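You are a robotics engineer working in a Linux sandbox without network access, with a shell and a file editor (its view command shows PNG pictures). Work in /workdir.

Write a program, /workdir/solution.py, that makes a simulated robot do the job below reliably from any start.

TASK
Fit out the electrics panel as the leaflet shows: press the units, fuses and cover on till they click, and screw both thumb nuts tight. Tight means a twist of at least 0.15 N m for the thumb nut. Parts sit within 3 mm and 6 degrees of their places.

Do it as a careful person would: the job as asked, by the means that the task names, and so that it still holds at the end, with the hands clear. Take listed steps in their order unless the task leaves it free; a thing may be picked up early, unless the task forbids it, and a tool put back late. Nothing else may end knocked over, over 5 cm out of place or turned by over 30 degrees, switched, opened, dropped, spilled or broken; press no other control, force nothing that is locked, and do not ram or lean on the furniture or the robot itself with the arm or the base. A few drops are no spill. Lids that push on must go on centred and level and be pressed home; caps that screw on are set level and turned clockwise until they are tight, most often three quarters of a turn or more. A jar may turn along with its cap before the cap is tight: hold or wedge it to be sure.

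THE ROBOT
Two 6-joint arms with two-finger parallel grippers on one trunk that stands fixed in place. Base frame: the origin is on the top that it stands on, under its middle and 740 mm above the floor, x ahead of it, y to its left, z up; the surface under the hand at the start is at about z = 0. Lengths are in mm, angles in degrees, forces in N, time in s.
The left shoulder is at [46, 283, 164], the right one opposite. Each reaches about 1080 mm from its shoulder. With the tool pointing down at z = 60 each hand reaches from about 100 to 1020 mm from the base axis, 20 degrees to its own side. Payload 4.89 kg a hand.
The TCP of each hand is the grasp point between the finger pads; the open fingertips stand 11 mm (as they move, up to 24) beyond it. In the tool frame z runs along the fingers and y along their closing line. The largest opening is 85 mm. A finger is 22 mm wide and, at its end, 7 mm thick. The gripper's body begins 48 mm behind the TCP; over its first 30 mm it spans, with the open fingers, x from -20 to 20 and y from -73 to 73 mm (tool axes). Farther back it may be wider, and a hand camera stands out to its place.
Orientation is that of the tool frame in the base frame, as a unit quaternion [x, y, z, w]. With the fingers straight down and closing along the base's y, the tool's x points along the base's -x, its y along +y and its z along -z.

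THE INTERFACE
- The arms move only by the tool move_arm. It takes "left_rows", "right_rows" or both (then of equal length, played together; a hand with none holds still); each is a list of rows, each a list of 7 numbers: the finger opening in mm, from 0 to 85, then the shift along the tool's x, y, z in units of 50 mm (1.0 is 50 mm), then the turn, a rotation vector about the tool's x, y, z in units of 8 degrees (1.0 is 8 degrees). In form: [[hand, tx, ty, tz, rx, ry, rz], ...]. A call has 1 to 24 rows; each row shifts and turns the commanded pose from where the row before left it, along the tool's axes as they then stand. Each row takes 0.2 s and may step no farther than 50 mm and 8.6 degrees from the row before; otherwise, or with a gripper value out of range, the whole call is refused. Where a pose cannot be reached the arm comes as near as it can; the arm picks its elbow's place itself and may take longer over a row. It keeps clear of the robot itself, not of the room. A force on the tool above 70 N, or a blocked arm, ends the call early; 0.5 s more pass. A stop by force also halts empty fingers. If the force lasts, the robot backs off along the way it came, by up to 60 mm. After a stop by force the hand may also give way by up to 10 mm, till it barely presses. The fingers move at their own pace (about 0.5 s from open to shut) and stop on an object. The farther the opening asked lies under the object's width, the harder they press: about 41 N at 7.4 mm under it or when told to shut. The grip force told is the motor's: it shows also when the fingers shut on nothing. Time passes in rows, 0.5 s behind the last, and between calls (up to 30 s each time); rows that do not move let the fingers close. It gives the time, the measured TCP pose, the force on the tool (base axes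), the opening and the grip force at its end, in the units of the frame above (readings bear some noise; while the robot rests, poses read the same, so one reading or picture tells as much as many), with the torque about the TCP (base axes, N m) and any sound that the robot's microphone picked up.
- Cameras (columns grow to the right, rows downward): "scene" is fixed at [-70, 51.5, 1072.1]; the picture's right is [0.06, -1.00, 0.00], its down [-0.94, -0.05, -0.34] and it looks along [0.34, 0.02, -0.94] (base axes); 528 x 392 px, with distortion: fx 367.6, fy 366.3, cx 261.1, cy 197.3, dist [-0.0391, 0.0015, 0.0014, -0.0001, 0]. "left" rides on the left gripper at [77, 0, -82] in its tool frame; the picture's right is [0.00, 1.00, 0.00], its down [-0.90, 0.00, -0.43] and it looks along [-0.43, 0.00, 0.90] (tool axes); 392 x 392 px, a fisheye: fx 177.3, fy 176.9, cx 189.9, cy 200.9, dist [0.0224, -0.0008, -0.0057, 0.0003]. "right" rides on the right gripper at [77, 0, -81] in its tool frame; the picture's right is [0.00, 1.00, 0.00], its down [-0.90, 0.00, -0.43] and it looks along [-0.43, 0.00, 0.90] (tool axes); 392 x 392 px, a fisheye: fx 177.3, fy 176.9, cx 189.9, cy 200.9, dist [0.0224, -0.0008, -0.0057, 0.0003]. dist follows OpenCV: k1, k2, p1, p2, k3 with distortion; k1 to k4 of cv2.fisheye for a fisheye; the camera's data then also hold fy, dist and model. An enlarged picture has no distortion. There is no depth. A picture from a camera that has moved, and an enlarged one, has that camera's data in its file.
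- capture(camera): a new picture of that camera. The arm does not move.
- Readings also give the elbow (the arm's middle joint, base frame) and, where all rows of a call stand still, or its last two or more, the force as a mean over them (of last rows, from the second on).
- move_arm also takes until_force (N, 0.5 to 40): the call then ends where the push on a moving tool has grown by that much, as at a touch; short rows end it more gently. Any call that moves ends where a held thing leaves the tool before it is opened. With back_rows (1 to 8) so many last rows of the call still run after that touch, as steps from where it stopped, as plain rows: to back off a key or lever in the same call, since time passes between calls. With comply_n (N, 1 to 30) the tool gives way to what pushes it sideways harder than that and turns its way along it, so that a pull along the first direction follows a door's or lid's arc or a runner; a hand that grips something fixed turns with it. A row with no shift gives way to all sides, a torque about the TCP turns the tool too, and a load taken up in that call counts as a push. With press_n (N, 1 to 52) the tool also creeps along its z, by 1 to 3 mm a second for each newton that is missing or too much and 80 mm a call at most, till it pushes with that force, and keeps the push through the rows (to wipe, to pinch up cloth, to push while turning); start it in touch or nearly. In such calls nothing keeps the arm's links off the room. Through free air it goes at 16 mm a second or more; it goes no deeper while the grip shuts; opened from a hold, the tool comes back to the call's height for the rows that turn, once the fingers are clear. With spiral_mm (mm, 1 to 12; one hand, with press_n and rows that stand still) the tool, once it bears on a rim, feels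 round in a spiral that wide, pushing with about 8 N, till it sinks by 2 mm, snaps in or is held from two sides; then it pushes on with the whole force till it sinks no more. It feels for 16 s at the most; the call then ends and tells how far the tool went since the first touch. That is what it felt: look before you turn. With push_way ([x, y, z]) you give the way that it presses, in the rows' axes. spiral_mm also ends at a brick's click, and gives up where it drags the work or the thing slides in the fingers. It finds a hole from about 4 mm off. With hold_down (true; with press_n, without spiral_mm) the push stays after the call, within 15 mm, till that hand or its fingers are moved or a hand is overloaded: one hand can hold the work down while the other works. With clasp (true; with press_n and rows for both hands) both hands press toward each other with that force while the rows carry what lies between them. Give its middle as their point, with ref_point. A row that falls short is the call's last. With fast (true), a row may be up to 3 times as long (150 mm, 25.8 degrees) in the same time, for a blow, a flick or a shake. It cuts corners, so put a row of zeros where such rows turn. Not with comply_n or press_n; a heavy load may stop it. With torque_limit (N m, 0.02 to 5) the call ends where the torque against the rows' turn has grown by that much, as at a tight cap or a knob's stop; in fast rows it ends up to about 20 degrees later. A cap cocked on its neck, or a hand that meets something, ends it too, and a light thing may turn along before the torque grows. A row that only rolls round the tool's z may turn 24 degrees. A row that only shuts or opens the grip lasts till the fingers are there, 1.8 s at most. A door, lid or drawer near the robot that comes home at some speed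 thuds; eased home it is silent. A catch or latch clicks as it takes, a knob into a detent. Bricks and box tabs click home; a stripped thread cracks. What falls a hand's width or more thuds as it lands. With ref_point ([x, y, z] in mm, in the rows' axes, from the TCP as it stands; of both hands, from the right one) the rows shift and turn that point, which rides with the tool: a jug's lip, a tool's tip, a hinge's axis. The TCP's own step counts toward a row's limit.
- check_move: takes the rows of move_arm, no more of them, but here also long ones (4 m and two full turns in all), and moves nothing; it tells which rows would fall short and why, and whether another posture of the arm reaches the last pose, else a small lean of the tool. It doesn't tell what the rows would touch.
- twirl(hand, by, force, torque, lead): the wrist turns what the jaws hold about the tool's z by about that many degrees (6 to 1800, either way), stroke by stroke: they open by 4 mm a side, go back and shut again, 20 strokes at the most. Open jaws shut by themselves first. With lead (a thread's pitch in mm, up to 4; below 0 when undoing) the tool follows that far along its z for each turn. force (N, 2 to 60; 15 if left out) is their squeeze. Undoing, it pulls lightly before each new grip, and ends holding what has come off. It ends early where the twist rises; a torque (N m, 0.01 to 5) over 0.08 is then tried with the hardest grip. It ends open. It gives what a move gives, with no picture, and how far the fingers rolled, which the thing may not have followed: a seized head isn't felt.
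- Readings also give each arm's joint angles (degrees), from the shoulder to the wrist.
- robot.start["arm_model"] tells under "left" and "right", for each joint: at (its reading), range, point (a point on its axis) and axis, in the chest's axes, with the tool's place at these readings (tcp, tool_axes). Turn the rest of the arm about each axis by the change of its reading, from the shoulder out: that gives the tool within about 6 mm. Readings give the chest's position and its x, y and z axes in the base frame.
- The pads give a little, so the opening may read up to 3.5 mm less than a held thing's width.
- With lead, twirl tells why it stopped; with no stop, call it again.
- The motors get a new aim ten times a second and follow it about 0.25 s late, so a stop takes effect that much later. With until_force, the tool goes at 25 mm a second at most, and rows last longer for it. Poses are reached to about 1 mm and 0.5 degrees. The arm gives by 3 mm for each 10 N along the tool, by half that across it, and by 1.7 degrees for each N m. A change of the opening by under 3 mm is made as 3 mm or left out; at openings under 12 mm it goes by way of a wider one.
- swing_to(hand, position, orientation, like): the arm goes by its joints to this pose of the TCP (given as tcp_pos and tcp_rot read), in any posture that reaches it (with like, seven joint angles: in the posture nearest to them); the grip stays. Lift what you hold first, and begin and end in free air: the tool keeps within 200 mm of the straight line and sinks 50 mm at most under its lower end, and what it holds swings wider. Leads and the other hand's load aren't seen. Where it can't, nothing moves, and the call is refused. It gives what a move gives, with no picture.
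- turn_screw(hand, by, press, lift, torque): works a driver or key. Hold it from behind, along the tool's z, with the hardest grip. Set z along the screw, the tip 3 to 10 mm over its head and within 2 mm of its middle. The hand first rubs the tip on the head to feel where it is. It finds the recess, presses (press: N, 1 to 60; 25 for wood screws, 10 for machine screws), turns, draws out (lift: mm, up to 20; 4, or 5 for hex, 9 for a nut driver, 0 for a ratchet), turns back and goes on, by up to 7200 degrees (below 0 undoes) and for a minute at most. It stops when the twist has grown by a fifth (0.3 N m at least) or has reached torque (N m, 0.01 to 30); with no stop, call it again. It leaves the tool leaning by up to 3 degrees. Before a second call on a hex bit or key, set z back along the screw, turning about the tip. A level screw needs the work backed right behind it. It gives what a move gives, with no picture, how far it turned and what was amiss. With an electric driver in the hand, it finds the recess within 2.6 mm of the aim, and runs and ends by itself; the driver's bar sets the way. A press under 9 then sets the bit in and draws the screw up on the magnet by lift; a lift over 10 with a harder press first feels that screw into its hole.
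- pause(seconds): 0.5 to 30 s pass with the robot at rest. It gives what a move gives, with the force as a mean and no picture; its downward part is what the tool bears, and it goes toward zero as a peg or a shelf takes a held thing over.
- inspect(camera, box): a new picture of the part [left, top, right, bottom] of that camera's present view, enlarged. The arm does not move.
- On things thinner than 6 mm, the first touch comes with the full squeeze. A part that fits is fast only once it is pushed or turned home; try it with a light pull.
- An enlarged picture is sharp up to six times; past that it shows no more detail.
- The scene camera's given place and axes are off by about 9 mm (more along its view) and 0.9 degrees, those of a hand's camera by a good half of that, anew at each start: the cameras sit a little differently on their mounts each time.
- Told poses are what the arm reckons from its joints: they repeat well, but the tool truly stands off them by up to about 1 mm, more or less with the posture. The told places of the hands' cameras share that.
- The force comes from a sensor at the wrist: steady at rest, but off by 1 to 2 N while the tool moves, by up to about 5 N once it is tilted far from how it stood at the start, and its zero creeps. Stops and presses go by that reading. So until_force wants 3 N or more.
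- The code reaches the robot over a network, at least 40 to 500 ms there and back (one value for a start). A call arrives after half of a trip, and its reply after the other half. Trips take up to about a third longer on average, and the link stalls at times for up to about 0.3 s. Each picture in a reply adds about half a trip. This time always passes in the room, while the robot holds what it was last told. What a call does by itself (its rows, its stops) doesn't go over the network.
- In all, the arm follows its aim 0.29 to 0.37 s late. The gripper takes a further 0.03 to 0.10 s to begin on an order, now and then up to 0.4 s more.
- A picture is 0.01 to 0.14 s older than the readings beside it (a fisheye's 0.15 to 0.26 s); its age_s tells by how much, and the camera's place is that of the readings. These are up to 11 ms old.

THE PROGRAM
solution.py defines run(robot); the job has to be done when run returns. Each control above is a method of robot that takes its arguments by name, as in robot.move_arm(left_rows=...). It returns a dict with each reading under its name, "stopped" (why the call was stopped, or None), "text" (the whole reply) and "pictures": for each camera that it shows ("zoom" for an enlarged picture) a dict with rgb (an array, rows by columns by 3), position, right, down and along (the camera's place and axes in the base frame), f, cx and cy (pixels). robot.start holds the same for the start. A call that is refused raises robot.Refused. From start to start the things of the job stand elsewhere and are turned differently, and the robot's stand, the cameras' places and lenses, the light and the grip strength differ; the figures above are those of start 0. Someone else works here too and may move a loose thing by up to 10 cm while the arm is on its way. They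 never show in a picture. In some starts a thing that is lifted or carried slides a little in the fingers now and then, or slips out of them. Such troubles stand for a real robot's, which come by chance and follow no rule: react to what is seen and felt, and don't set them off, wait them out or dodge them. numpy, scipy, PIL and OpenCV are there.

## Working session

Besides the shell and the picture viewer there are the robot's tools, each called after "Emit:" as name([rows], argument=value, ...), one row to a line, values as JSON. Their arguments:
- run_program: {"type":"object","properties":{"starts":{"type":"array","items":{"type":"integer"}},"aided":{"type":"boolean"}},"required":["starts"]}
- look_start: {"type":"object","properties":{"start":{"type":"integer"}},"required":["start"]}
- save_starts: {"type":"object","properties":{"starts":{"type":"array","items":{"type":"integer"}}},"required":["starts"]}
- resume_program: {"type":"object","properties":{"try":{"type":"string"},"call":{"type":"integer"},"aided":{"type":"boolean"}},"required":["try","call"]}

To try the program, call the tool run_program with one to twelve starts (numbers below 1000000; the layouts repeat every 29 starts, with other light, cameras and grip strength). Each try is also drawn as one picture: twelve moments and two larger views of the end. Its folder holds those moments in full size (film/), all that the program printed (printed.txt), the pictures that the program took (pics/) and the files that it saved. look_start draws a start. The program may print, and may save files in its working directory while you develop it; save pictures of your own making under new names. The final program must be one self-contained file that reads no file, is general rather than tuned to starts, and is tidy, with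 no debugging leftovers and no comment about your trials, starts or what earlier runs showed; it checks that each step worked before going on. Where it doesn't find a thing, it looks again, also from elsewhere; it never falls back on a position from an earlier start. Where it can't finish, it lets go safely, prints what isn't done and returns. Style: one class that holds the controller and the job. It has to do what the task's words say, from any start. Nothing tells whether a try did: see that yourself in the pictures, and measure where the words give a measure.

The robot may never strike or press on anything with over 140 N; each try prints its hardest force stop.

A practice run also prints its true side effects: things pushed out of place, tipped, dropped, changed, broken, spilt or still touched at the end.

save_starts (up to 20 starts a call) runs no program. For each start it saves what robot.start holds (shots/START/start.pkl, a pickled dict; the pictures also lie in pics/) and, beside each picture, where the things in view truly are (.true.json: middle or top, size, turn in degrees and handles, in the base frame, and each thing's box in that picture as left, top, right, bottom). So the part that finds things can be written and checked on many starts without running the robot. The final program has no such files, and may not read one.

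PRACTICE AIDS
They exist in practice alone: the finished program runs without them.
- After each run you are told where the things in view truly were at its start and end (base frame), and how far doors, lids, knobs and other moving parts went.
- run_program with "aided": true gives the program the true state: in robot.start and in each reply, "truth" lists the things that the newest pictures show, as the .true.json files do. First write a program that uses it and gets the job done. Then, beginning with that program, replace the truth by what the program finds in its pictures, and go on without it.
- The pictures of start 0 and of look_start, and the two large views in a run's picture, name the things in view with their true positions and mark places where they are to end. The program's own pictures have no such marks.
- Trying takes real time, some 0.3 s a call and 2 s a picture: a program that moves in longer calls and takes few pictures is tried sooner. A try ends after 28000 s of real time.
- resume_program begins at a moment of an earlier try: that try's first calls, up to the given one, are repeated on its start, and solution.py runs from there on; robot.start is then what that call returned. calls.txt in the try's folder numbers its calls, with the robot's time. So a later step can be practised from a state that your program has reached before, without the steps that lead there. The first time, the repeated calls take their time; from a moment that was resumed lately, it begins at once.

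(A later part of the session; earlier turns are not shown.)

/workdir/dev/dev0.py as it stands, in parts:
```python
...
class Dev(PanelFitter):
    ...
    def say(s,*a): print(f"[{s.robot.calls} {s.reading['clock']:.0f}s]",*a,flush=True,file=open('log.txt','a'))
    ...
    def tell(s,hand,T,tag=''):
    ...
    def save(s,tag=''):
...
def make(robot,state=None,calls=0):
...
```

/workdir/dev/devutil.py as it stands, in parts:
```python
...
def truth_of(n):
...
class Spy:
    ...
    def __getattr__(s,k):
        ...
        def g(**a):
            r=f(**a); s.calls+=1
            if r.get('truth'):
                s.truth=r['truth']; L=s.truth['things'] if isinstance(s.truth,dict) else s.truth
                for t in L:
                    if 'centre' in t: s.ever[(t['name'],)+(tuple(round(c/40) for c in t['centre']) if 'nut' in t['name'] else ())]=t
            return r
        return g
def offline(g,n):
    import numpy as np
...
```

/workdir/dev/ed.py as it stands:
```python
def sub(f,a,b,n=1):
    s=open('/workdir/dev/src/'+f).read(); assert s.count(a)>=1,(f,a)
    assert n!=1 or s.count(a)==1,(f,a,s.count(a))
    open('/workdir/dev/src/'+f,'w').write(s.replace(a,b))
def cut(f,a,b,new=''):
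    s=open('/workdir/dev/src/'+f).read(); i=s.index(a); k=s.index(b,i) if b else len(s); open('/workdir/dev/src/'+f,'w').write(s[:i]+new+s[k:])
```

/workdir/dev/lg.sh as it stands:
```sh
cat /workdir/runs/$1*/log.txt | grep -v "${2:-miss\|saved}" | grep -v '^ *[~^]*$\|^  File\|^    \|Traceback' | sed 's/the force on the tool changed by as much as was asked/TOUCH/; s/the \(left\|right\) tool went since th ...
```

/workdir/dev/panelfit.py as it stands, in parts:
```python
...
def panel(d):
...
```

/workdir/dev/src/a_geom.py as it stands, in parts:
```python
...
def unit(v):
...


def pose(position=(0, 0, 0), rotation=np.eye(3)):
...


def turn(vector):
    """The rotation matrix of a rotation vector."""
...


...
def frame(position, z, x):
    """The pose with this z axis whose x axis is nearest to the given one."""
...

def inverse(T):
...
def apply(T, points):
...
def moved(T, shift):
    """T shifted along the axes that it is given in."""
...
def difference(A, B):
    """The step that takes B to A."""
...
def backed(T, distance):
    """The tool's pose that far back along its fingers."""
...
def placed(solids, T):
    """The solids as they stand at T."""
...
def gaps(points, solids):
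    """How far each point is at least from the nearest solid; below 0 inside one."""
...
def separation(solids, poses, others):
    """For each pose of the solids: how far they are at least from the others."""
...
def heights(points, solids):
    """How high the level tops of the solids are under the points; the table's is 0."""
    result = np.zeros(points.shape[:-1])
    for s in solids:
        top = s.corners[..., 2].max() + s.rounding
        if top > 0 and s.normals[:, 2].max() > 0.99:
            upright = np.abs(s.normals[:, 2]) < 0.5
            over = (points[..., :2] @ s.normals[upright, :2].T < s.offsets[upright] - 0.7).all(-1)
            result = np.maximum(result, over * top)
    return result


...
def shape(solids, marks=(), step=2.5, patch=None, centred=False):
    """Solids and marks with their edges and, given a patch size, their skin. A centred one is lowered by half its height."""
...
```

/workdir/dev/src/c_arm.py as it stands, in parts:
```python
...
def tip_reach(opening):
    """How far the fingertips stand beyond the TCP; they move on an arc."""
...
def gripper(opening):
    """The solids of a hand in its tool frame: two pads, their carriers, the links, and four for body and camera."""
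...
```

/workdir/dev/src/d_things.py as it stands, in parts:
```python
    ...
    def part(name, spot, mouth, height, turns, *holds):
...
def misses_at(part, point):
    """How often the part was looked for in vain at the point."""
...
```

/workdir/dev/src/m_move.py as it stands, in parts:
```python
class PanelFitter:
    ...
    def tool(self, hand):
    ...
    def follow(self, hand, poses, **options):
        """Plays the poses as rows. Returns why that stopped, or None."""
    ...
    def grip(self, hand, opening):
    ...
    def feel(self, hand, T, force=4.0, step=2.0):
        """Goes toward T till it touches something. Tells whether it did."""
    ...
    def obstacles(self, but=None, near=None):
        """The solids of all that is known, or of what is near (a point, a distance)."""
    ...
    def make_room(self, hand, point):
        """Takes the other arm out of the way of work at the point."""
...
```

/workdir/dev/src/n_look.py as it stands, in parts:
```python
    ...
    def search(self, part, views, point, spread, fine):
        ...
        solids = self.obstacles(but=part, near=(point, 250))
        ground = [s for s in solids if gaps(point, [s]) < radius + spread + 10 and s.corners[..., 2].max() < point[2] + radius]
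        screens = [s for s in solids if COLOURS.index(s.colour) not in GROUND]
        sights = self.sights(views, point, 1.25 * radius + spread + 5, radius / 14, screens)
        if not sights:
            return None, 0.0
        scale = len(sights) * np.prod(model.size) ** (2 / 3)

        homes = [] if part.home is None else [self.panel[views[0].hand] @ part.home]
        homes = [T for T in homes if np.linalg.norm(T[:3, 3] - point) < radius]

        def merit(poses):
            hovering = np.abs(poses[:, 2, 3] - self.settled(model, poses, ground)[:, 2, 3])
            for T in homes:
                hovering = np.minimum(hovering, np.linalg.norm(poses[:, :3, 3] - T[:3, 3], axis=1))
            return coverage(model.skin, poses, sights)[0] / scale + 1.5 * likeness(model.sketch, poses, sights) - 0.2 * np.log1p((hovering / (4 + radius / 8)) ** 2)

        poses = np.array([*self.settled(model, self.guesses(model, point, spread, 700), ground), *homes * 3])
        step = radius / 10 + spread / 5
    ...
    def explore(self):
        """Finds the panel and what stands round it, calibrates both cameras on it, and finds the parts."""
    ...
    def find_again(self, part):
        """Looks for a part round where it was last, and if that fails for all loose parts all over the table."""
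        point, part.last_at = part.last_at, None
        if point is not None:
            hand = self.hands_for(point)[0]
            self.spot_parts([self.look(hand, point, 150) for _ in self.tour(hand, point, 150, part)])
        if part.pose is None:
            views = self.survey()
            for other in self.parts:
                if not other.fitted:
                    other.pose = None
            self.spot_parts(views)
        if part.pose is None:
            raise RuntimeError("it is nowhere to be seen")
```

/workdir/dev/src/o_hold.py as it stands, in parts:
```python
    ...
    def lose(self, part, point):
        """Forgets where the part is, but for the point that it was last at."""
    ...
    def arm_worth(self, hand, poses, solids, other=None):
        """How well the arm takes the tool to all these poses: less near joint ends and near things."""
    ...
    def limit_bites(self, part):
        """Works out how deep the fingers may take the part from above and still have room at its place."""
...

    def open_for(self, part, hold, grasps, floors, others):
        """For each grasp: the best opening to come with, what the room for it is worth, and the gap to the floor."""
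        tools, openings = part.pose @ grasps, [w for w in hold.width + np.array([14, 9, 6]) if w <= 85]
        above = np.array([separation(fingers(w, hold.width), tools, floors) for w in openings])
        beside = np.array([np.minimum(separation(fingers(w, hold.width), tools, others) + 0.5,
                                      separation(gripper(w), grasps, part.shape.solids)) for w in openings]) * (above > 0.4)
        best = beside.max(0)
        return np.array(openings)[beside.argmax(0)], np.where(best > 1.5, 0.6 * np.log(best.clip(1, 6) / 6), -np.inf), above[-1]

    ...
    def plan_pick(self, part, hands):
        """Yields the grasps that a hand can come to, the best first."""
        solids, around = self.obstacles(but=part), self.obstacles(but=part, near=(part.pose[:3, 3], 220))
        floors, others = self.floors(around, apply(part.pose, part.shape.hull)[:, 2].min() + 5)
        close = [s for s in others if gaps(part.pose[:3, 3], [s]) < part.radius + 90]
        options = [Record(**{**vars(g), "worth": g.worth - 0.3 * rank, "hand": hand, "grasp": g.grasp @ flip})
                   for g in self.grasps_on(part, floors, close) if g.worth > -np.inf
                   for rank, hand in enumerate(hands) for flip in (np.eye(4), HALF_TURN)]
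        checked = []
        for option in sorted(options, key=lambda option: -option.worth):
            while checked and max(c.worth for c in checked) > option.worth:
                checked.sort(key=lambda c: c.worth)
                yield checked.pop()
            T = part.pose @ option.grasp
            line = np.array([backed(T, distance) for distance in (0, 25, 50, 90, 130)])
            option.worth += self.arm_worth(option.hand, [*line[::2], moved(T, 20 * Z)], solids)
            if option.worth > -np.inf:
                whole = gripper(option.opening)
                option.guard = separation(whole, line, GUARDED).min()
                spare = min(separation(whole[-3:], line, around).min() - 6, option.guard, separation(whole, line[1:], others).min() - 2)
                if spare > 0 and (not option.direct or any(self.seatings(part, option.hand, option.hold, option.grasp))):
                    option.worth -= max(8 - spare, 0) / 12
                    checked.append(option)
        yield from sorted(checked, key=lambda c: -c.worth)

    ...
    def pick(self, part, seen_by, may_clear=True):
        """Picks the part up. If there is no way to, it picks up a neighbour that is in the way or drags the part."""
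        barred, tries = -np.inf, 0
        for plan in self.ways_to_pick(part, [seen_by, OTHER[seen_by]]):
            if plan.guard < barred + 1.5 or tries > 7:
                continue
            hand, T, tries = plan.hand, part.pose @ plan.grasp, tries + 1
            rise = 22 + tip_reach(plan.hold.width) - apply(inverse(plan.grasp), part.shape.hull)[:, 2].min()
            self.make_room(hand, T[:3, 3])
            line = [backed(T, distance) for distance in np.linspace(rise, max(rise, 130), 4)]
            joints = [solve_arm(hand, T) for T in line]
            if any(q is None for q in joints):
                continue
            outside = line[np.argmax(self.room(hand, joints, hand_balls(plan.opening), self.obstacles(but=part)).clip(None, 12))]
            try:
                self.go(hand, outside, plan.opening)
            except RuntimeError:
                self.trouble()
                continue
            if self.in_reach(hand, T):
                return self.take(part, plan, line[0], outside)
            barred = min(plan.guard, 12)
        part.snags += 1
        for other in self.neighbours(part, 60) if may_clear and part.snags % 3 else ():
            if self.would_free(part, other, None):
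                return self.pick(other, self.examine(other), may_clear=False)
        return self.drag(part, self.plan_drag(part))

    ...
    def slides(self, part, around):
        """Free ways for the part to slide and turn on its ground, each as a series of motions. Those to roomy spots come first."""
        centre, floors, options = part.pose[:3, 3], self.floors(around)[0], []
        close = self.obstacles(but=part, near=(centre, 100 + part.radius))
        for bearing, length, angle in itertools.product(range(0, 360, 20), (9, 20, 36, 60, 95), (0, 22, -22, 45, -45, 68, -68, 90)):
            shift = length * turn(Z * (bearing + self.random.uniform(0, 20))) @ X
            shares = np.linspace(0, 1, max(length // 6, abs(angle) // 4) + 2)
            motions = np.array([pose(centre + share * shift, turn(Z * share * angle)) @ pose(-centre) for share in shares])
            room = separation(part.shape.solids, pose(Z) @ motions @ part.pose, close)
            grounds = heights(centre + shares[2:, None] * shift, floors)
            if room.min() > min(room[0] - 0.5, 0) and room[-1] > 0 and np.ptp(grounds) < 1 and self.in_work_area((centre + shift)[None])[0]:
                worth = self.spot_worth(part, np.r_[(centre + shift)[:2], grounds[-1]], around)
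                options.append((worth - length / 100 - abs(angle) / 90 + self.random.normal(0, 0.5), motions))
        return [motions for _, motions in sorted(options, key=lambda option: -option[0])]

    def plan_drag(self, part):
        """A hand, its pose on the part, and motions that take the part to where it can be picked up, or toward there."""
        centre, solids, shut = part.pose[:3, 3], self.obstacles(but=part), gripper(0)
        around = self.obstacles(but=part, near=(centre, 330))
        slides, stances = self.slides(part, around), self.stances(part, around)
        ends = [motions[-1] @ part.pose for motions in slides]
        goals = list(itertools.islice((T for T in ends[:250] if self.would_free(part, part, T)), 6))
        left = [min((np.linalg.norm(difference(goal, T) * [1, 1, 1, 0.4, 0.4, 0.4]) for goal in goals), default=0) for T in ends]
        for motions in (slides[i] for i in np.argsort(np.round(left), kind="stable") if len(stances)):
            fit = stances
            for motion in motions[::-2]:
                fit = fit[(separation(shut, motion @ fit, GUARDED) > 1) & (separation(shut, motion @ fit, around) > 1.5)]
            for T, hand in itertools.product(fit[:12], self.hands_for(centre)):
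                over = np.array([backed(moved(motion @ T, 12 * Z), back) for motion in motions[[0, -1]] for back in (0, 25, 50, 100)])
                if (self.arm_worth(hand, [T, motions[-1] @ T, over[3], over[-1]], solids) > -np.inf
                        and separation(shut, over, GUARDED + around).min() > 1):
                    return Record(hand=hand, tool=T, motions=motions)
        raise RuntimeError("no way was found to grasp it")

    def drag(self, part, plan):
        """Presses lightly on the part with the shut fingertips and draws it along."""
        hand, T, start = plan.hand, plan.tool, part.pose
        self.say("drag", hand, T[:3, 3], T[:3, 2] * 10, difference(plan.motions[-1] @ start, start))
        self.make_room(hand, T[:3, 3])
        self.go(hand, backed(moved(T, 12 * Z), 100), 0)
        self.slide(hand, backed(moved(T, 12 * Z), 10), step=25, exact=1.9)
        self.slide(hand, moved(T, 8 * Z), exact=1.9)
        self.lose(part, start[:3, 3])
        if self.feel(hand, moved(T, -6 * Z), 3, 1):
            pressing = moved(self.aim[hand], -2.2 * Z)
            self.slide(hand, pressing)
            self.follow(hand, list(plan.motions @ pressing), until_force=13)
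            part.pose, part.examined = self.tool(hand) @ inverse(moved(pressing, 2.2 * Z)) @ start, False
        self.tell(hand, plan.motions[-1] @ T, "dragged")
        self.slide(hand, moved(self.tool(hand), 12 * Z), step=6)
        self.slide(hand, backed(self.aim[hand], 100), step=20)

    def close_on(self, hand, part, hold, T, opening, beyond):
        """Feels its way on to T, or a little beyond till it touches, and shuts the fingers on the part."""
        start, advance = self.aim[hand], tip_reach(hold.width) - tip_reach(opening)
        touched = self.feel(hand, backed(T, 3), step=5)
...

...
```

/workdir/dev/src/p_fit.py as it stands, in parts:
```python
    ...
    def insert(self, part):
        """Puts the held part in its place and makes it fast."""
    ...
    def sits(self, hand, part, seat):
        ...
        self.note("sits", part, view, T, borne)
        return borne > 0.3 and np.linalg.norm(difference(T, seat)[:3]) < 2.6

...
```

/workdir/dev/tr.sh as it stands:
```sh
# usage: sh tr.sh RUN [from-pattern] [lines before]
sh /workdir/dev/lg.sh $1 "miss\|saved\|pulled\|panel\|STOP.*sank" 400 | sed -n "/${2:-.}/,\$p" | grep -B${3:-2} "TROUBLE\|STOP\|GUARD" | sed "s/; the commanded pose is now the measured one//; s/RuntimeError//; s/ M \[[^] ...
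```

Emit:
run_program(starts=[0,8,4,12], aided=true)

```text
start 0: the program ran to its end; ended at 1888 s after 1059 calls; force stops 0; side effects: none; picture: runs/037_start0/film.png
truly, at the start (base frame, mm): bike battery middle [459.0, 393.0, 58.0], turned -16.0 degrees; battery clamp bar middle [348.0, 317.0, 26.0], turned -90.0 degrees; thumb nut middle [171.0, 259.0, 7.0], turned 170.0 degrees; thumb nut middle [139.0, 91.0, 7.0], turned 59.0 degrees; red blade fuse middle [145.0, 300.0, 3.0], turned 61.0 degrees; blue blade fuse middle [194.0, 308.0, 15.0], turned 20.0 degrees; yellow blade fuse middle [110.0, 14.0, 3.0], turned 157.0 degrees; green blade fuse middle [241.0, 440.0, 3.0], turned -130.0 degrees; fuse cover middle [233.0, -210.0, 25.0], turned -90.0 degrees; ignition unit middle [448.0, -215.0, 38.0], turned 41.0 degrees; finned regulator middle [399.0, -291.0, 25.0], turned 117.0 degrees; starter relay middle [463.0, -129.0, 26.0], turned -142.0 degrees; flasher can middle [463.0, -339.0, 22.0], turned -75.0 degrees; electrics leaflet middle [617.0, 52.0, 133.0], turned -88.0 degrees; electrics panel middle [363.0, 55.0, 76.0], turned -90.0 degrees; electrics board middle [343.0, 55.0, 11.0], turned -90.0 degrees
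truly, at the end (base frame, mm): bike battery middle [414.0, 111.0, 78.0], turned -90.0 degrees; battery clamp bar middle [413.0, 110.0, 121.0], turned -90.0 degrees; thumb nut middle [414.0, 256.0, 19.0], turned 105.0 degrees; thumb nut middle [139.0, 91.0, 7.0], turned 59.0 degrees; red blade fuse middle [315.0, 163.0, 49.0], turned -90.0 degrees; blue blade fuse middle [315.0, 139.0, 49.0], turned -90.0 degrees; green blade fuse middle [315.0, 91.0, 49.0], turned 90.0 degrees; fuse cover middle [315.0, 127.0, 51.0], turned -90.0 degrees; ignition unit middle [421.0, -30.0, 61.0], turned 90.0 degrees; finned regulator middle [367.0, -30.0, 57.0], turned -90.0 degrees; starter relay middle [311.0, 15.0, 54.0], turned 90.0 degrees; flasher can middle [311.0, -50.0, 57.0], turned 90.0 degrees; electrics panel middle [363.0, 55.0, 76.0], turned -90.0 degrees; electrics board middle [343.0, 55.0, 11.0], turned -90.0 degrees
green fuse: no way was found to grasp it
green fuse: no way was found to grasp it
battery: the left hand was stopped: stopped in row 7 (left hand): the held thing left the tool; the commanded pose is now the measured one
clamp bar: it does not sit right
clamp bar: it was not made out from close by
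clamp bar: it is nowhere to be seen
clamp bar: it is nowhere to be seen
clamp bar: it is nowhere to be seen
clamp bar: it is nowhere to be seen
clamp bar: it is nowhere to be seen
clamp bar: it is nowhere to be seen
too many troubles

start 8: the program ran to its end; ended at 2138 s after 908 calls; force stops 0; side effects: none; picture: runs/037_start8/film.png
truly, at the start (base frame, mm): bike battery middle [467.0, 304.0, 58.0], turned 23.0 degrees; battery clamp bar middle [348.0, 217.0, 26.0], turned -90.0 degrees; thumb nut middle [295.0, 342.0, 7.0], turned 169.0 degrees; thumb nut middle [165.0, 250.0, 7.0], turned 95.0 degrees; red blade fuse middle [178.0, -57.0, 3.0], turned -67.0 degrees; blue blade fuse middle [138.0, 247.0, 3.0], turned -76.0 degrees; yellow blade fuse middle [255.0, 319.0, 15.0], turned 98.0 degrees; green blade fuse middle [270.0, 197.0, 15.0], turned 140.0 degrees; fuse cover middle [233.0, -310.0, 25.0], turned -90.0 degrees; ignition unit middle [465.0, -304.0, 38.0], turned -46.0 degrees; finned regulator middle [433.0, -415.0, 25.0], turned 139.0 degrees; starter relay middle [343.0, -270.0, 32.0], turned -90.0 degrees; flasher can middle [389.0, -316.0, 27.0], turned 49.0 degrees; electrics leaflet middle [620.0, -29.0, 133.0], turned -91.0 degrees; electrics panel middle [363.0, -45.0, 76.0], turned -90.0 degrees; electrics board middle [343.0, -45.0, 11.0], turned -90.0 degrees
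truly, at the end (base frame, mm): bike battery middle [414.0, 10.0, 78.0], turned -90.0 degrees; battery clamp bar middle [413.0, 10.0, 121.0], turned 90.0 degrees; thumb nut middle [413.0, -61.0, 132.0], turned -95.0 degrees; thumb nut middle [413.0, 81.0, 132.0], turned -49.0 degrees; green blade fuse middle [315.0, -9.0, 49.0], turned -90.0 degrees; fuse cover middle [315.0, 27.0, 51.0], turned 90.0 degrees; ignition unit middle [421.0, -130.0, 61.0], turned 89.0 degrees; finned regulator middle [367.0, -130.0, 57.0], turned 90.0 degrees; starter relay middle [311.0, -85.0, 54.0], turned 180.0 degrees; flasher can middle [311.0, -150.0, 57.0], turned -90.0 degrees; blue work shirt middle [364.0, 497.0, 48.0], its own corners (two of the hem, then the upper outer ends) [[355.0, 591.0, 8.0], [384.0, 487.0, 6.0], [233.0, 575.0, 16.0], [424.0, 567.0, 5.0]], the middle of its top edge [333.0, 385.0, 8.0], 12% lying open; orange washing basket middle [342.0, 489.0, 43.0], turned -89.0 degrees
The panel is fitted out.

start 4: the program ran to its end; ended at 2142 s after 895 calls; force stops 0; side effects: none; picture: runs/037_start4/film.png
truly, at the start (base frame, mm): bike battery middle [441.0, 261.0, 58.0], turned 146.0 degrees; battery clamp bar middle [348.0, 217.0, 26.0], turned -90.0 degrees; thumb nut middle [205.0, 125.0, 19.0], turned -116.0 degrees; thumb nut middle [128.0, 186.0, 7.0], turned -16.0 degrees; red blade fuse middle [243.0, 59.0, 15.0], turned -40.0 degrees; blue blade fuse middle [217.0, -33.0, 15.0], turned 9.0 degrees; yellow blade fuse middle [310.0, 353.0, 3.0], turned -126.0 degrees; green blade fuse middle [131.0, 221.0, 3.0], turned -107.0 degrees; fuse cover middle [233.0, -310.0, 25.0], turned -90.0 degrees; ignition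 unit middle [485.0, -291.0, 24.0], turned 172.0 degrees; finned regulator middle [516.0, -389.0, 20.0], turned -12.0 degrees; starter relay middle [348.0, -307.0, 26.0], turned 71.0 degrees; flasher can middle [377.0, -451.0, 22.0], turned -76.0 degrees; electrics leaflet middle [626.0, -37.0, 133.0], turned -92.0 degrees; electrics panel middle [363.0, -45.0, 76.0], turned -90.0 degrees; blue work shirt middle [374.0, 490.0, 48.0], its own corners (two of the hem, then the upper outer ends) [[365.0, 584.0, 8.0], [393.0, 480.0, 6.0], [243.0, 569.0, 16.0], [434.0, 560.0, 5.0]], the middle of its top edge [341.0, 379.0, 8.0], 12% lying open
truly, at the end (base frame, mm): bike battery middle [413.0, 9.0, 77.0], turned -90.0 degrees; battery clamp bar middle [413.0, 11.0, 121.0], turned -90.0 degrees; thumb nut middle [413.0, 81.0, 132.0], turned 123.0 degrees; thumb nut middle [413.0, -61.0, 132.0], turned -175.0 degrees; red blade fuse middle [315.0, 63.0, 49.0], turned -90.0 degrees; blue blade fuse middle [315.0, 39.0, 49.0], turned -90.0 degrees; yellow blade fuse middle [314.0, 15.0, 49.0], turned -90.0 degrees; green blade fuse middle [315.0, -9.0, 49.0], turned -90.0 degrees; fuse cover middle [315.0, 27.0, 51.0], turned 90.0 degrees; ignition unit middle [421.0, -130.0, 61.0], turned -90.0 degrees; finned regulator middle [367.0, -130.0, 57.0], turned 90.0 degrees; starter relay middle [311.0, -85.0, 54.0], turned 90.0 degrees; flasher can middle [311.0, -150.0, 57.0], turned 90.0 degrees; blue work shirt middle [374.0, 490.0, 48.0], its own corners (two of the hem, then the upper outer ends) [[365.0, 584.0, 8.0], [393.0, 480.0, 6.0], [243.0, 569.0, 16.0], [434.0, 560.0, 5.0]], the middle of its top edge [341.0, 379.0, 8.0], 12% lying open; orange washing basket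 middle [351.0, 482.0, 43.0], turned -90.0 degrees
yellow fuse: it is no longer where it was
yellow fuse: it was not made out from close by
The panel is fitted out.

start 12: the program ran to its end; ended at 1993 s after 876 calls; force stops 0; side effects: none; picture: runs/037_start12/film.png
truly, at the start (base frame, mm): bike battery middle [512.0, 281.0, 56.0], turned -142.0 degrees; battery clamp bar middle [348.0, 267.0, 26.0], turned -90.0 degrees; thumb nut middle [282.0, 196.0, 19.0], turned 88.0 degrees; thumb nut middle [138.0, 264.0, 7.0], turned 79.0 degrees; red blade fuse middle [106.0, 156.0, 3.0], turned -156.0 degrees; blue blade fuse middle [178.0, 381.0, 3.0], turned 54.0 degrees; yellow blade fuse middle [174.0, 419.0, 3.0], turned 130.0 degrees; green blade fuse middle [190.0, 46.0, 15.0], turned 175.0 degrees; fuse cover middle [233.0, -260.0, 25.0], turned -90.0 degrees; ignition unit middle [494.0, -189.0, 24.0], turned -88.0 degrees; finned regulator middle [507.0, -306.0, 22.0], turned 100.0 degrees; starter relay middle [392.0, -267.0, 26.0], turned 4.0 degrees; flasher can middle [389.0, -340.0, 27.0], turned 68.0 degrees; electrics leaflet middle [618.0, 5.0, 133.0], turned -90.0 degrees; electrics panel middle [363.0, 5.0, 76.0], turned -90.0 degrees; blue work shirt middle [424.0, 517.0, 48.0], its own corners (two of the hem, then the upper outer ends) [[419.0, 611.0, 8.0], [443.0, 506.0, 6.0], [296.0, 600.0, 16.0], [486.0, 584.0, 5.0]], the middle of its top edge [388.0, 407.0, 8.0], 12% lying open
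truly, at the end (base frame, mm): bike battery middle [413.0, 60.0, 77.0], turned -91.0 degrees; battery clamp bar middle [413.0, 60.0, 121.0], turned -90.0 degrees; thumb nut middle [413.0, 131.0, 132.0], turned 2.0 degrees; thumb nut middle [413.0, -11.0, 132.0], turned -34.0 degrees; blue blade fuse middle [315.0, 89.0, 49.0], turned -90.0 degrees; yellow blade fuse middle [315.0, 65.0, 49.0], turned -90.0 degrees; green blade fuse middle [315.0, 41.0, 49.0], turned -90.0 degrees; fuse cover middle [315.0, 77.0, 51.0], turned 91.0 degrees; ignition unit middle [421.0, -80.0, 61.0], turned -90.0 degrees; finned regulator middle [367.0, -80.0, 57.0], turned -90.0 degrees; starter relay middle [311.0, -35.0, 54.0], turned -90.0 degrees; flasher can middle [311.0, -100.0, 57.0], turned 90.0 degrees; blue work shirt middle [427.0, 520.0, 48.0], its own corners (two of the hem, then the upper outer ends) [[423.0, 615.0, 8.0], [445.0, 509.0, 6.0], [299.0, 606.0, 16.0], [490.0, 587.0, 5.0]], the middle of its top edge [388.0, 411.0, 8.0], 12% lying open; orange washing basket middle [404.0, 514.0, 43.0], turned -93.0 degrees
The panel is fitted out.
```

```bash
cd /workdir; sh dev/lg.sh 037_start0 "miss\|saved" 200 | sed -n '/----- green/,$p' | sed 's/ M \[[^]]*\]//' | grep -v "^\S* \S* spot" | cut -c1-175 | head -90
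```

```text
[637 1176s] ----- green fuse
[648 1199s] exam green fuse right q0.98 [242. 439. 2.] err [0.5 -0.9 -1.5] tilt 87.4/87 v76
[648 1199s] TROUBLE RuntimeError('no way was found to grasp it') | advance pick plan_drag 
[654 1214s] exam green fuse right q0.98 [242. 439. 1.] err [0.5 -0.9 -1.6] tilt 87.6/87 v77
[654 1214s] TROUBLE RuntimeError('no way was found to grasp it') | advance pick plan_drag 
[660 1230s] exam green fuse right q0.99 [241. 439. 1.] err [0.5 -0.7 -1.6] tilt 87.4/87 v78
[664 1242s] plan right False -7.88 19 [0. -24.9 11.6] [1.3 1.6 -9.8] 18
[667 1244s] pre green fuse right b0.64 [0.1 0.6 -0. ] [0. -0. -0.1] err [-0. -0.4 -1.6] tilt 87.4/87 v79
[670 1249s] close_on off [0.8 0.5 -1.4 0.2 0.1 -0.1] F [0.5 -0.7 0.6] op 24.8 ['TOUCH']
[676 1255s] held green fuse right b0.75 [0.3 -0. -1.1] [-0.1 -1.1 0.2] err [0.1 -0.9 -1.2] tilt 86.5/87 v80
[679 1264s] held green fuse right b0.78 [0.2 0. -0.3] [-0. -0.7 -0.1] err [-0.3 -0.4 0.2] tilt 119.1/120 v81
[684 1276s] taker green fuse left b0.64 [1. 1.5 0.5] [0. -0. -0.] err [0.7 -1.3 -0.5] tilt 119.1/120 v82
[687 1281s] close_on off [0.1 -0.5 -1.6 -0.3 0.1 0.1] F [2.2 -0.2 -0.8] op 18.0 ['TOUCH']
[693 1287s] held green fuse left b0.77 [-0.8 0.1 -0.8] [0. -0.5 -0. ] err [1. -0.8 -0.9] tilt 119.5/120 v83
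[699 1308s] held green fuse left b0.74 [-0. -0. -0.3] [0.1 -0. -0.1] err [0.3 -0.4 -0.2] tilt 54.2/54 v84
[702 1314s] taker green fuse right b0.63 [-1.1 0.9 -0.6] [0. 0. 0.] err [0.4 -0.6 -1.2] tilt 54.2/54 v85
[705 1318s] close_on off [-0.2 1.6 0.1 -0.4 -0.1 0.2] F [1.8 -1.1 1.2] op 18.0 []
[710 1323s] held green fuse right b0.63 [-0.1 -0.1 0.3] [0. 0.7 -0. ] err [0.9 -0.7 -0.3] tilt 55.0/54 v86
[717 1344s] held green fuse right b0.61 [0.6 0.1 0.5] [0. -0.4 -0. ] err [1.7 -1.2 0.6] tilt 0.3/1 v87
[718 1344s] panel b0.63 [0.4 -0.5 0.2] [-0.1 0. 0. ] v88
[721 1348s] felt off [-0. -0.2 7.9 0. -0.1 0.1] F [0. -0.1 1.4] op 6.4 ['TOUCH']
[722 1355s] pressed off [-1. 1.5 -1.4 -0.4 0.2 0.1] F [-1. -0.9 10.9] op 6.4 ['went: [-1.0, 1.6, -8.9]', 'heard: snap', 'SANK']
[724 1357s] ----- cover
[732 1371s] exam cover right q1.18 [234. -212. 24.] err [0.8 -1.6 -0.7] tilt 0.3/0 v89
[738 1387s] plan left True -0.49 35 [0. 0. 17.5] [-0.1 -0. -10. ] 125
[741 1390s] pre cover left b0.78 [2.5 0.5 0. ] [-0. 0. 0.] err [1.3 0.9 -0.7] tilt 0.3/0 v90
[744 1394s] close_on off [0. -0.7 -0.2 0.5 0. -0.2] F [0.2 0. -0.4] op 48.8 []
[749 1399s] held cover left b0.77 [-0.6 -0. -0.3] [0.1 -0.5 0. ] err [0.8 0.9 -1. ] tilt 0.6/1 v91
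[754 1406s] held cover left b0.64 [0.1 -0.1 -0.2] [0. -0.3 0.1] err [1.1 0.8 -0. ] tilt 0.1/1 v92
[755 1406s] panel b0.84 [0.7 0.3 0.3] [0. -0. 0.] v93
[760 1412s] felt off [-0.6 0.1 9.2 0.2 -0.2 0.1] F [0.1 0.5 -0.8] op 34.8 ['TOUCH']
[761 1416s] pressed off [-1.5 -0.4 0.4 -0.1 -0.2 0.3] F [-0.9 0.2 8. ] op 34.8 ['went: [-0.9, -0.7, -8.5]', 'heard: snap', 'SANK']
[763 1419s] ----- battery
[771 1441s] exam battery left q1.00 [460. 393. 57.] err [1.1 -0.1 -0.9] tilt 0.6/0 v94
[774 1447s] plan left True -0.18 46 [0. 0. 47.6] [0. 0.1 -10. ] 214
[777 1450s] pre battery left b0.67 [0.8 0.6 -0. ] [-0. -0. 0.1] err [0.5 0.7 -0.9] tilt 0.6/0 v95
[780 1454s] close_on off [0. 0.2 -1. 0. 0. 0. ] F [0.4 0.3 -0.5] op 60.0 []
[785 1459s] held battery left b0.66 [0.1 -0.3 -0.8] [0.4 0.4 -0.1] err [-0.1 0.9 0. ] tilt 0.2/0 v96
[786 1462s] STOP stopped in row 7 (left hand): the held thing left the tool; the commanded pose is now the measured one [] thud ['insert', 'bring', 'go', 'travel']
[786 1462s] TROUBLE RuntimeError('the left hand was stopped: stopped in row 7 (left hand): the held thing left the tool; the commanded pose is now the measured one') | advance
[802 1489s] exam thumb nut left q0.54 [416. 256. 22.] err [1.8 0.1 3.1] tilt 46.7/0 v97
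[802 1489s] exam battery left q1.01 [493. 239. 57.] err [1. -0.2 -1.2] tilt 0.1/0 v98
[805 1494s] plan left True -0.41 46 [0. 0. 47.6] [0. 0. -10.] 282
[807 1496s] pre battery left b0.67 [0.8 0.4 -0. ] [0.1 0.1 0.2] err [0.5 0.5 -1.2] tilt 0.1/0 v99
[810 1500s] close_on off [0.4 -0.4 -0.3 -0.2 0. -0.2] F [0.1 -0.3 -0.3] op 60.0 []
[815 1505s] held battery left b0.66 [0.2 -0.1 -0.5] [-0.2 0.1 0. ] err [0.4 0.9 -0.9] tilt 0.2/0 v100
[819 1513s] held battery left b0.66 [-0.1 0. -0.2] [-0.1 -0.2 -0.1] err [1. 0.9 -0.9] tilt 0.2/0 v101
[820 1513s] panel b0.67 [0.5 0.4 -0.1] [-0. 0. -0.] v102
[827 1525s] felt off [-0.7 0.1 0. -0.1 -0.2 0.1] F [0.4 -0.3 -7.2] op 46.0 ['TOUCH']
[831 1529s] sits battery left b0.67 [1.1 0.7 0.4] [0. 0.5 -0.1] err [1. 0.9 -1. ] tilt 0.5/0 v103
[831 1529s] ----- clamp bar
[840 1545s] exam clamp bar left q1.05 [349. 318. 26.] err [1.1 0.6 0.1] tilt 0.1/0 v104
[847 1568s] plan right True -0.99 18 [0. 0. 22.3] [-0. -0. -10.] 144
[849 1570s] pre clamp bar right b0.69 [2.2 0.6 -0. ] [0. -0.1 0.1] err [0.5 -1.6 0.2] tilt 0.1/0 v105
[852 1574s] close_on off [0.6 -0.1 -0. -0.2 -0.1 0.3] F [0.1 0.1 1. ] op 31.6 []
[857 1579s] held clamp bar right b0.68 [0.2 -0.1 -0.6] [-0. -0.6 0.1] err [-0.2 -3.3 0.8] tilt 0.6/0 v106
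[861 1584s] held clamp bar right b0.81 [-0.6 -0. 0.4] [0. 1.4 0.1] err [0.1 -1.7 1.5] tilt 1.4/1 v107
[862 1584s] panel b0.59 [-0.3 0.1 0. ] [0. 0. 0.1] v108
[869 1597s] felt off [-0.3 0.4 1.5 -0.3 -0. -0. ] F [0. 0.2 1.5] op 18.0 ['TOUCH']
[873 1600s] sits clamp bar right b0.68 [0.5 -0.1 -2.7] [0. 0.1 -0. ] err [0.8 -1.9 2.8] tilt 0.1/0 v109
[873 1600s] TROUBLE RuntimeError('it does not sit right') | advance insert 
[881 1621s] exam clamp bar left q0.13 [392. 111. 47.] err [-20.8 1.1 -74.3] tilt 103.4/0 v110
[881 1621s] TROUBLE RuntimeError('it was not made out from close by') | advance examine 
[910 1655s] TROUBLE RuntimeError('it is nowhere to be seen') | advance find_again 
[941 1702s] TROUBLE RuntimeError('it is nowhere to be seen') | advance find_again 
[970 1749s] TROUBLE RuntimeError('it is nowhere to be seen') | advance find_again 
[1000 1796s] TROUBLE RuntimeError('it is nowhere to be seen') | advance find_again 
[1029 1842s] TROUBLE RuntimeError('it is nowhere to be seen') | advance find_again 
[1059 1888s] TROUBLE RuntimeError('it is nowhere to be seen') | advance find_again 
```

```bash
cd /workdir; grep -h "plug\|drag" runs/037*/log.txt | sed 's/  */ /g; s/ M \[[^]]*\]//' | cut -c1-170; for n in 4 12 8; do sh dev/tr.sh 037_start$n . 1; done
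```

```text
[202 358s] plug [ -0.1 -1.3 0.6 -0.5 -1.4 -179.5] 180:0.53 -0:0.52 -0:0.52 6:0.26 170:0.19 72:0.15 71:0.15 v20
[648 1199s] TROUBLE RuntimeError('no way was found to grasp it') | advance pick plan_drag 
[654 1214s] TROUBLE RuntimeError('no way was found to grasp it') | advance pick plan_drag 
[219 396s] plug [-0.3 -0.5 1.5 0. -0.1 -1.6] 2:0.63 2:0.63 2:0.63 -179:0.63 70:0.17 113:0.17 116:0.15 v23
[356 650s] drag right [174.8 375.3 31.7] [-0.4 4.1 -9.1] [-20.2 -92.8 0. 0. 0. 0. ]
[365 686s] dragged off [-0.1 0.4 -2.3 0.6 0.2 -0.2] F [-0.5 3.3 4.1] op 0.0 []
[462 865s] drag right [181.6 412.7 30.8] [-4.3 3.3 -8.4] [ 55. -23.9 0. 0. 0. -45. ]
[470 917s] dragged off [-0.1 0.4 -2.7 0.5 -0.1 0.4] F [-2.8 2.2 2.4] op 0.0 []
[479 932s] drag right [218.4 397.9 31.2] [-0.9 2.2 -9.7] [ 8.3 -3.6 0. 0. -0. -22. ]
[489 979s] dragged off [ 0.1 1.1 -1.9 0.3 0.2 0.1] F [-2.4 1.1 3.2] op 0.0 []
[222 433s] plug [ 0.5 0.8 0.3 0.3 -0.3 0.2] -0:0.55 180:0.55 0:0.53 13:0.22 169:0.22 68:0.18 111:0.17 v23
[331 655s] drag left [429.1 157.7 43.7] [ 0. 0. -10.] [ 7. 35.3 0. -0. 0. -22. ]
[340 689s] dragged off [-0. -0.9 -1.5 0.1 -0.2 -0.1] F [-0.4 -1.5 6. ] op 0.0 []
[462 918s] drag left [305.7 343. 29.8] [ 1.4 6.3 -7.7] [-7.1 -5.5 0. 0. -0. 22. ]
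[473 957s] dragged off [ 1.4 0.5 -3.1 0.3 -0.1 -0.3] F [3.3 4.1 8.7] op 0.0 []
[205 402s] plug [ 0.3 0.2 0.1 -0.1 -0.3 2.2] -2:0.65 178:0.65 178:0.65 -2:0.64 66:0.18 66:0.17 111:0.17 v21
[266 526s] drag right [173.7 -54.8 30. ] [ 0. 0. -10.] [-60. -0.4 0. 0. 0. 0. ]
[274 554s] dragged off [ 1.4 1. -0.2 -0. 0.1 0.1] F [1.7 0.8 5. ] op 0.0 []
[516 1049s] pre yellow fuse right b0.05 [0.3 -0.3 0. ] [-0. 0. -0.] err [-32.9 91.3 1. ] tilt 86.8/87 v59
[517 1050s] TROUBLE ('it is no longer where it was') | advance pick take 
[524 1063s] exam yellow fuse NONE
[524 1063s] TROUBLE ('it was not made out from close by') | advance examine 
```

```bash
cd /workdir/dev; python - <<'EOF'
from ed import *
sub('p_fit.py','return borne > 0.3 and np.linalg.norm(difference(T, seat)[:3]) < 2.6','return borne > 0.3 and np.linalg.norm(difference(T, seat)[:3] * [1, 1, 0.55]) < 2.6')
sub('n_look.py','''        homes = [] if part.home is None else [self.panel[views[0].hand] @ part.home]
        homes = [T for T in homes if np.linalg.norm(T[:3, 3] - point) < radius]
''','''        homes = [self.panel[views[0].hand] @ T for T in [part.home, part.seat if part.entered else None] if T is not None]
        homes = [T for T in homes if np.linalg.norm(T[:3, 3] - point) < radius]
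''')
sub('n_look.py','''        point, part.last_at = part.last_at, None
        if point is not None:''','''        point, part.last_at, seat = part.last_at, None, self.panel["right"] @ part.seat
        if part.entered and misses_at(part, seat[:3, 3]) < 2:
            part.pose = seat
        elif point is not None:''')
sub('o_hold.py','''        floors, others = self.floors(around, apply(part.pose, part.shape.hull)[:, 2].min() + 5)
''','''        floors, others = self.floors_under(part, around)
''')
sub('o_hold.py','''    def open_for(''','''    def floors_under(self, part, solids):
        """The floors that the part rests on, set to the height at which it was seen to, and the other solids."""
        floors, others = self.floors(solids, apply(part.pose, part.shape.hull)[:, 2].min() + 5)
        gap = separation(part.shape.solids, part.pose[None], floors)[0]
        return placed(floors, pose(Z * gap * (abs(gap) < 3))), others

    def open_for(''')
sub('o_hold.py','''        around = self.obstacles(but=part, near=(centre, 330))
        slides,''','''        around = sum(self.floors_under(part, self.obstacles(but=part, near=(centre, 330))), [])
        slides,''')
sub('o_hold.py','''        close = self.obstacles(but=part, near=(centre, 100 + part.radius))
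''','''        close = [s for s in around if gaps(centre, [s]) < 100 + part.radius]
''')
sub('a_geom.py','if top > 0 and s.normals[:, 2].max() > 0.99:','if top > 4 and s.normals[:, 2].max() > 0.99:')
s=open('devutil.py').read()
s=s.replace("""                for t in L:
""","""                for t in L:
                    if any(k in t['name'] for k in ('basket','board','leaflet')) and 'centre' in t:
                        o=s.ever.get((t['name'],))
                        if o and max(abs(a-b) for a,b in zip(o['centre'],t['centre']))>0.9: print(f"[{s.calls}] STOP moved",t['name'],o['centre'],t['centre'],file=open('log.txt','a'))
""")
open('devutil.py','w').write(s)
EOF
python -c "
import cv2,numpy as np
ims=[cv2.imread(f'/workdir/shots/{n}/pics/000_{c}.png') for n,c in ((16,'scene'),(16,'left'),(19,'left'))]
cv2.imwrite('/tmp/a.png',cv2.resize(np.hstack(ims),None,fx=1.3,fy=1.3))"
python - <<'EOF'
import sys; sys.path.insert(0,'/workdir/dev')
from devutil import *
for n in (16,19): print([t for t in truth_of(n) if 'bike' in t['name']])
EOF
```

```text
[{'name': 'bike battery', 'centre': [520.0, 326.0, 23.0], 'size': [113.0, 46.0, 91.0], 'yaw': 96.0, 'tilt': 90, 'foot_top_z': [0.0, 46.0], 'box': [377, 118, 387, 137]}]
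[{'name': 'bike battery', 'centre': [520.0, 380.0, 54.0], 'size': [113.0, 46.0, 91.0], 'yaw': 28.0, 'tilt': 9, 'foot_top_z': [0.0, 109.0], 'box': [337, 132, 375, 189]}]
```

View /tmp/a.png

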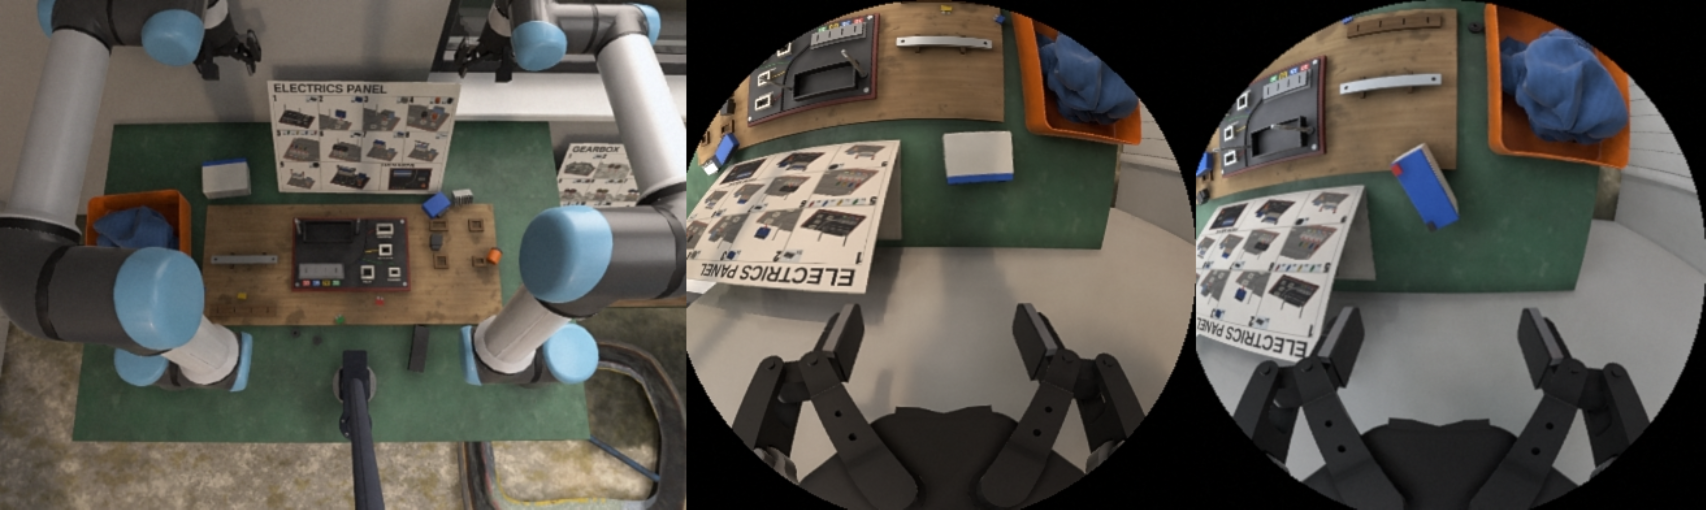

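```bash
cd /workdir/dev; python - <<'EOF'
from ed import *
sub('o_hold.py','''        part.snags += 1
        for other in self.neighbours''','''        part.snags += 1
        if part.name == "battery" and abs(part.pose[2, 0]) > 0.8 and (plan := self.plan_raising(part)):
            return self.raise_up(part, plan)
        for other in self.neighbours''')
sub('o_hold.py','''    def close_on(self''','''    def plan_raising(self, battery):
        """A hand, its grasp on a terminal of the battery that lies on its side, and motions that tip it onto its foot."""
        centre, out = battery.pose[:3, 3], battery.pose[:3, 2]
        solids, axis = self.obstacles(but=battery), unit(np.cross(out, Z))
        others = self.floors_under(battery, self.obstacles(but=battery, near=(centre, 400)))[1]
        pivot = apply(battery.pose, battery.shape.size / 2 * [-np.sign(battery.pose[2, 0]), 0, -1])
        best = (-np.inf, None)
        for terminal, side, angle, slide in itertools.product(battery.shape.solids[2:], (1, -1), (88, 76), (0, 25, 50, 75)):
            way = turn(axis * -14) @ -Z
            tip = apply(battery.pose, terminal.corners.mean((0, 1))) + 8 * out - 2 * Z
            T = backed(frame(tip, way, side * out), tip_reach(13))
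            motions = np.array([pose(pivot + share * (slide * out + 2 * Z), turn(axis * angle * share)) @ pose(-pivot)
                                for share in np.linspace(0, 1, 24)])
            standing = pose(pivot + slide * out + Z, turn(axis * 90)) @ pose(-pivot) @ battery.pose
            tools = np.array([backed(T, 80), *(motions[::4] @ T), backed(motions[-1] @ T, 60)])
            room = min(separation(battery.shape.solids, np.array([standing, *(motions[4::4] @ battery.pose)]), others).min(),
                       separation(gripper(30), tools, others + GUARDED).min(), 20)
            for hand in HANDS if room > 2 else ():
                reach = min(self.arm_worth(hand, pair, solids) for pair in zip(tools, tools[1:]))
                worth = reach + room / 10 + angle / 30 - slide / 50 + self.random.normal(0, 0.1 * battery.snags)
                if worth > best[0]:
                    best = (worth, Record(hand=hand, tool=T, motions=motions))
        return best[1]

    def raise_up(self, battery, plan):
        """On its side the battery is too wide for the fingers, so it is stood up by a terminal."""
        hand, T, out = plan.hand, plan.tool, battery.pose[:3, 2]
        self.say("raise", hand, T[:3, 3], T[:3, 2] * 10, T[:3, 0] * 10, difference(plan.motions[-1] @ battery.pose, battery.pose))
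        self.make_room(hand, T[:3, 3])
        self.go(hand, backed(moved(T, 6 * out), 80), 28)
        self.slide(hand, backed(moved(T, 6 * out), 20), step=20, exact=1.9)
        self.feel(hand, moved(T, 6 * out), 4, 3)
        self.feel(hand, moved(self.aim[hand], -10 * out), 3, 1)
        self.tell(hand, T, "at terminal")
        self.lose(battery, battery.pose[:3, 3])
        if self.grip(hand, 0) > 8:
            self.tell(hand, T, "gripped")
            self.follow(hand, list(plan.motions @ self.aim[hand]), until_force=25)
            self.tell(hand, plan.motions[-1] @ T, "raised")
        self.grip(hand, 30)
        self.slide(hand, backed(moved(self.tool(hand), 5 * Z), 60), step=10)

    def close_on(self''')
sub('o_hold.py','''            pressing = moved(self.aim[hand], -2.2 * Z)
''','''            touch, heavy = self.aim[hand], part.name == "battery"
            pressing = moved(touch, -(2.2 + 3 * heavy) * Z)
''')
sub('o_hold.py','until_force=13)','until_force=13 + 5 * heavy)')
sub('o_hold.py','inverse(moved(pressing, 2.2 * Z))','inverse(touch)')
EOF
cd ..; cat > solution.py <<'EOF'
import sys; sys.path.insert(0,'/workdir/dev')
from dev0 import *
def run(robot):
    j=make(robot)
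    for p in j.parts: j.limit_bites(p)
    j.explore(); j.save(); j.patience=3
    try: j.fit(j.parts[9])
    except SystemExit as e: print(e)
EOF
```

```text
(no output)
```

Emit:
run_program(starts=[16], aided=true)

```text
start 16: the program ran to its end; ended at 375 s after 206 calls; force stops 4, the hardest at 80 N; side effects: none; picture: runs/038_start16/film.png
truly, at the start (base frame, mm): bike battery middle [520.0, 326.0, 23.0], turned 96.0 degrees; battery clamp bar middle [298.0, 267.0, 26.0], turned -90.0 degrees; thumb nut middle [101.0, 87.0, 7.0], turned 46.0 degrees; thumb nut middle [118.0, 139.0, 7.0], turned 85.0 degrees; red blade fuse middle [195.0, -65.0, 15.0], turned -9.0 degrees; blue blade fuse middle [222.0, 369.0, 15.0], turned -118.0 degrees; yellow blade fuse middle [212.0, 271.0, 15.0], turned -5.0 degrees; green blade fuse middle [152.0, 33.0, 15.0], turned 33.0 degrees; fuse cover middle [79.0, -155.0, 13.0], turned 169.0 degrees; ignition unit middle [435.0, -217.0, 24.0], turned 127.0 degrees; finned regulator middle [465.0, -284.0, 18.0], turned -83.0 degrees; starter relay middle [339.0, -208.0, 26.0], turned 173.0 degrees; flasher can middle [307.0, -352.0, 27.0], turned 64.0 degrees; electrics leaflet middle [578.0, -22.0, 133.0], turned -91.0 degrees
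truly, at the end (base frame, mm): bike battery middle [641.0, 311.0, 23.0], turned 104.0 degrees; battery clamp bar middle [298.0, 267.0, 26.0], turned -90.0 degrees; thumb nut middle [101.0, 87.0, 7.0], turned 46.0 degrees; thumb nut middle [118.0, 139.0, 7.0], turned 85.0 degrees; red blade fuse middle [195.0, -65.0, 15.0], turned -9.0 degrees; blue blade fuse middle [222.0, 369.0, 15.0], turned -118.0 degrees; yellow blade fuse middle [212.0, 271.0, 15.0], turned -5.0 degrees; green blade fuse middle [152.0, 33.0, 15.0], turned 33.0 degrees; fuse cover middle [79.0, -155.0, 13.0], turned 169.0 degrees; ignition unit middle [435.0, -217.0, 24.0], turned 127.0 degrees; finned regulator middle [465.0, -284.0, 18.0], turned -83.0 degrees; starter relay middle [339.0, -208.0, 26.0], turned 173.0 degrees; flasher can middle [307.0, -352.0, 27.0], turned 64.0 degrees; blue work shirt middle [323.0, 531.0, 46.0], its own corners (two of the hem, then the upper outer ends) [[309.0, 626.0, 8.0], [344.0, 523.0, 6.0], [186.0, 600.0, 16.0], [380.0, 607.0, 5.0]], the middle of its top edge [297.0, 417.0, 8.0], 12% lying open; orange washing basket middle [305.0, 523.0, 43.0], turned -85.0 degrees; electrics leaflet middle [578.0, -22.0, 133.0], turned -91.0 degrees
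too many troubles
```

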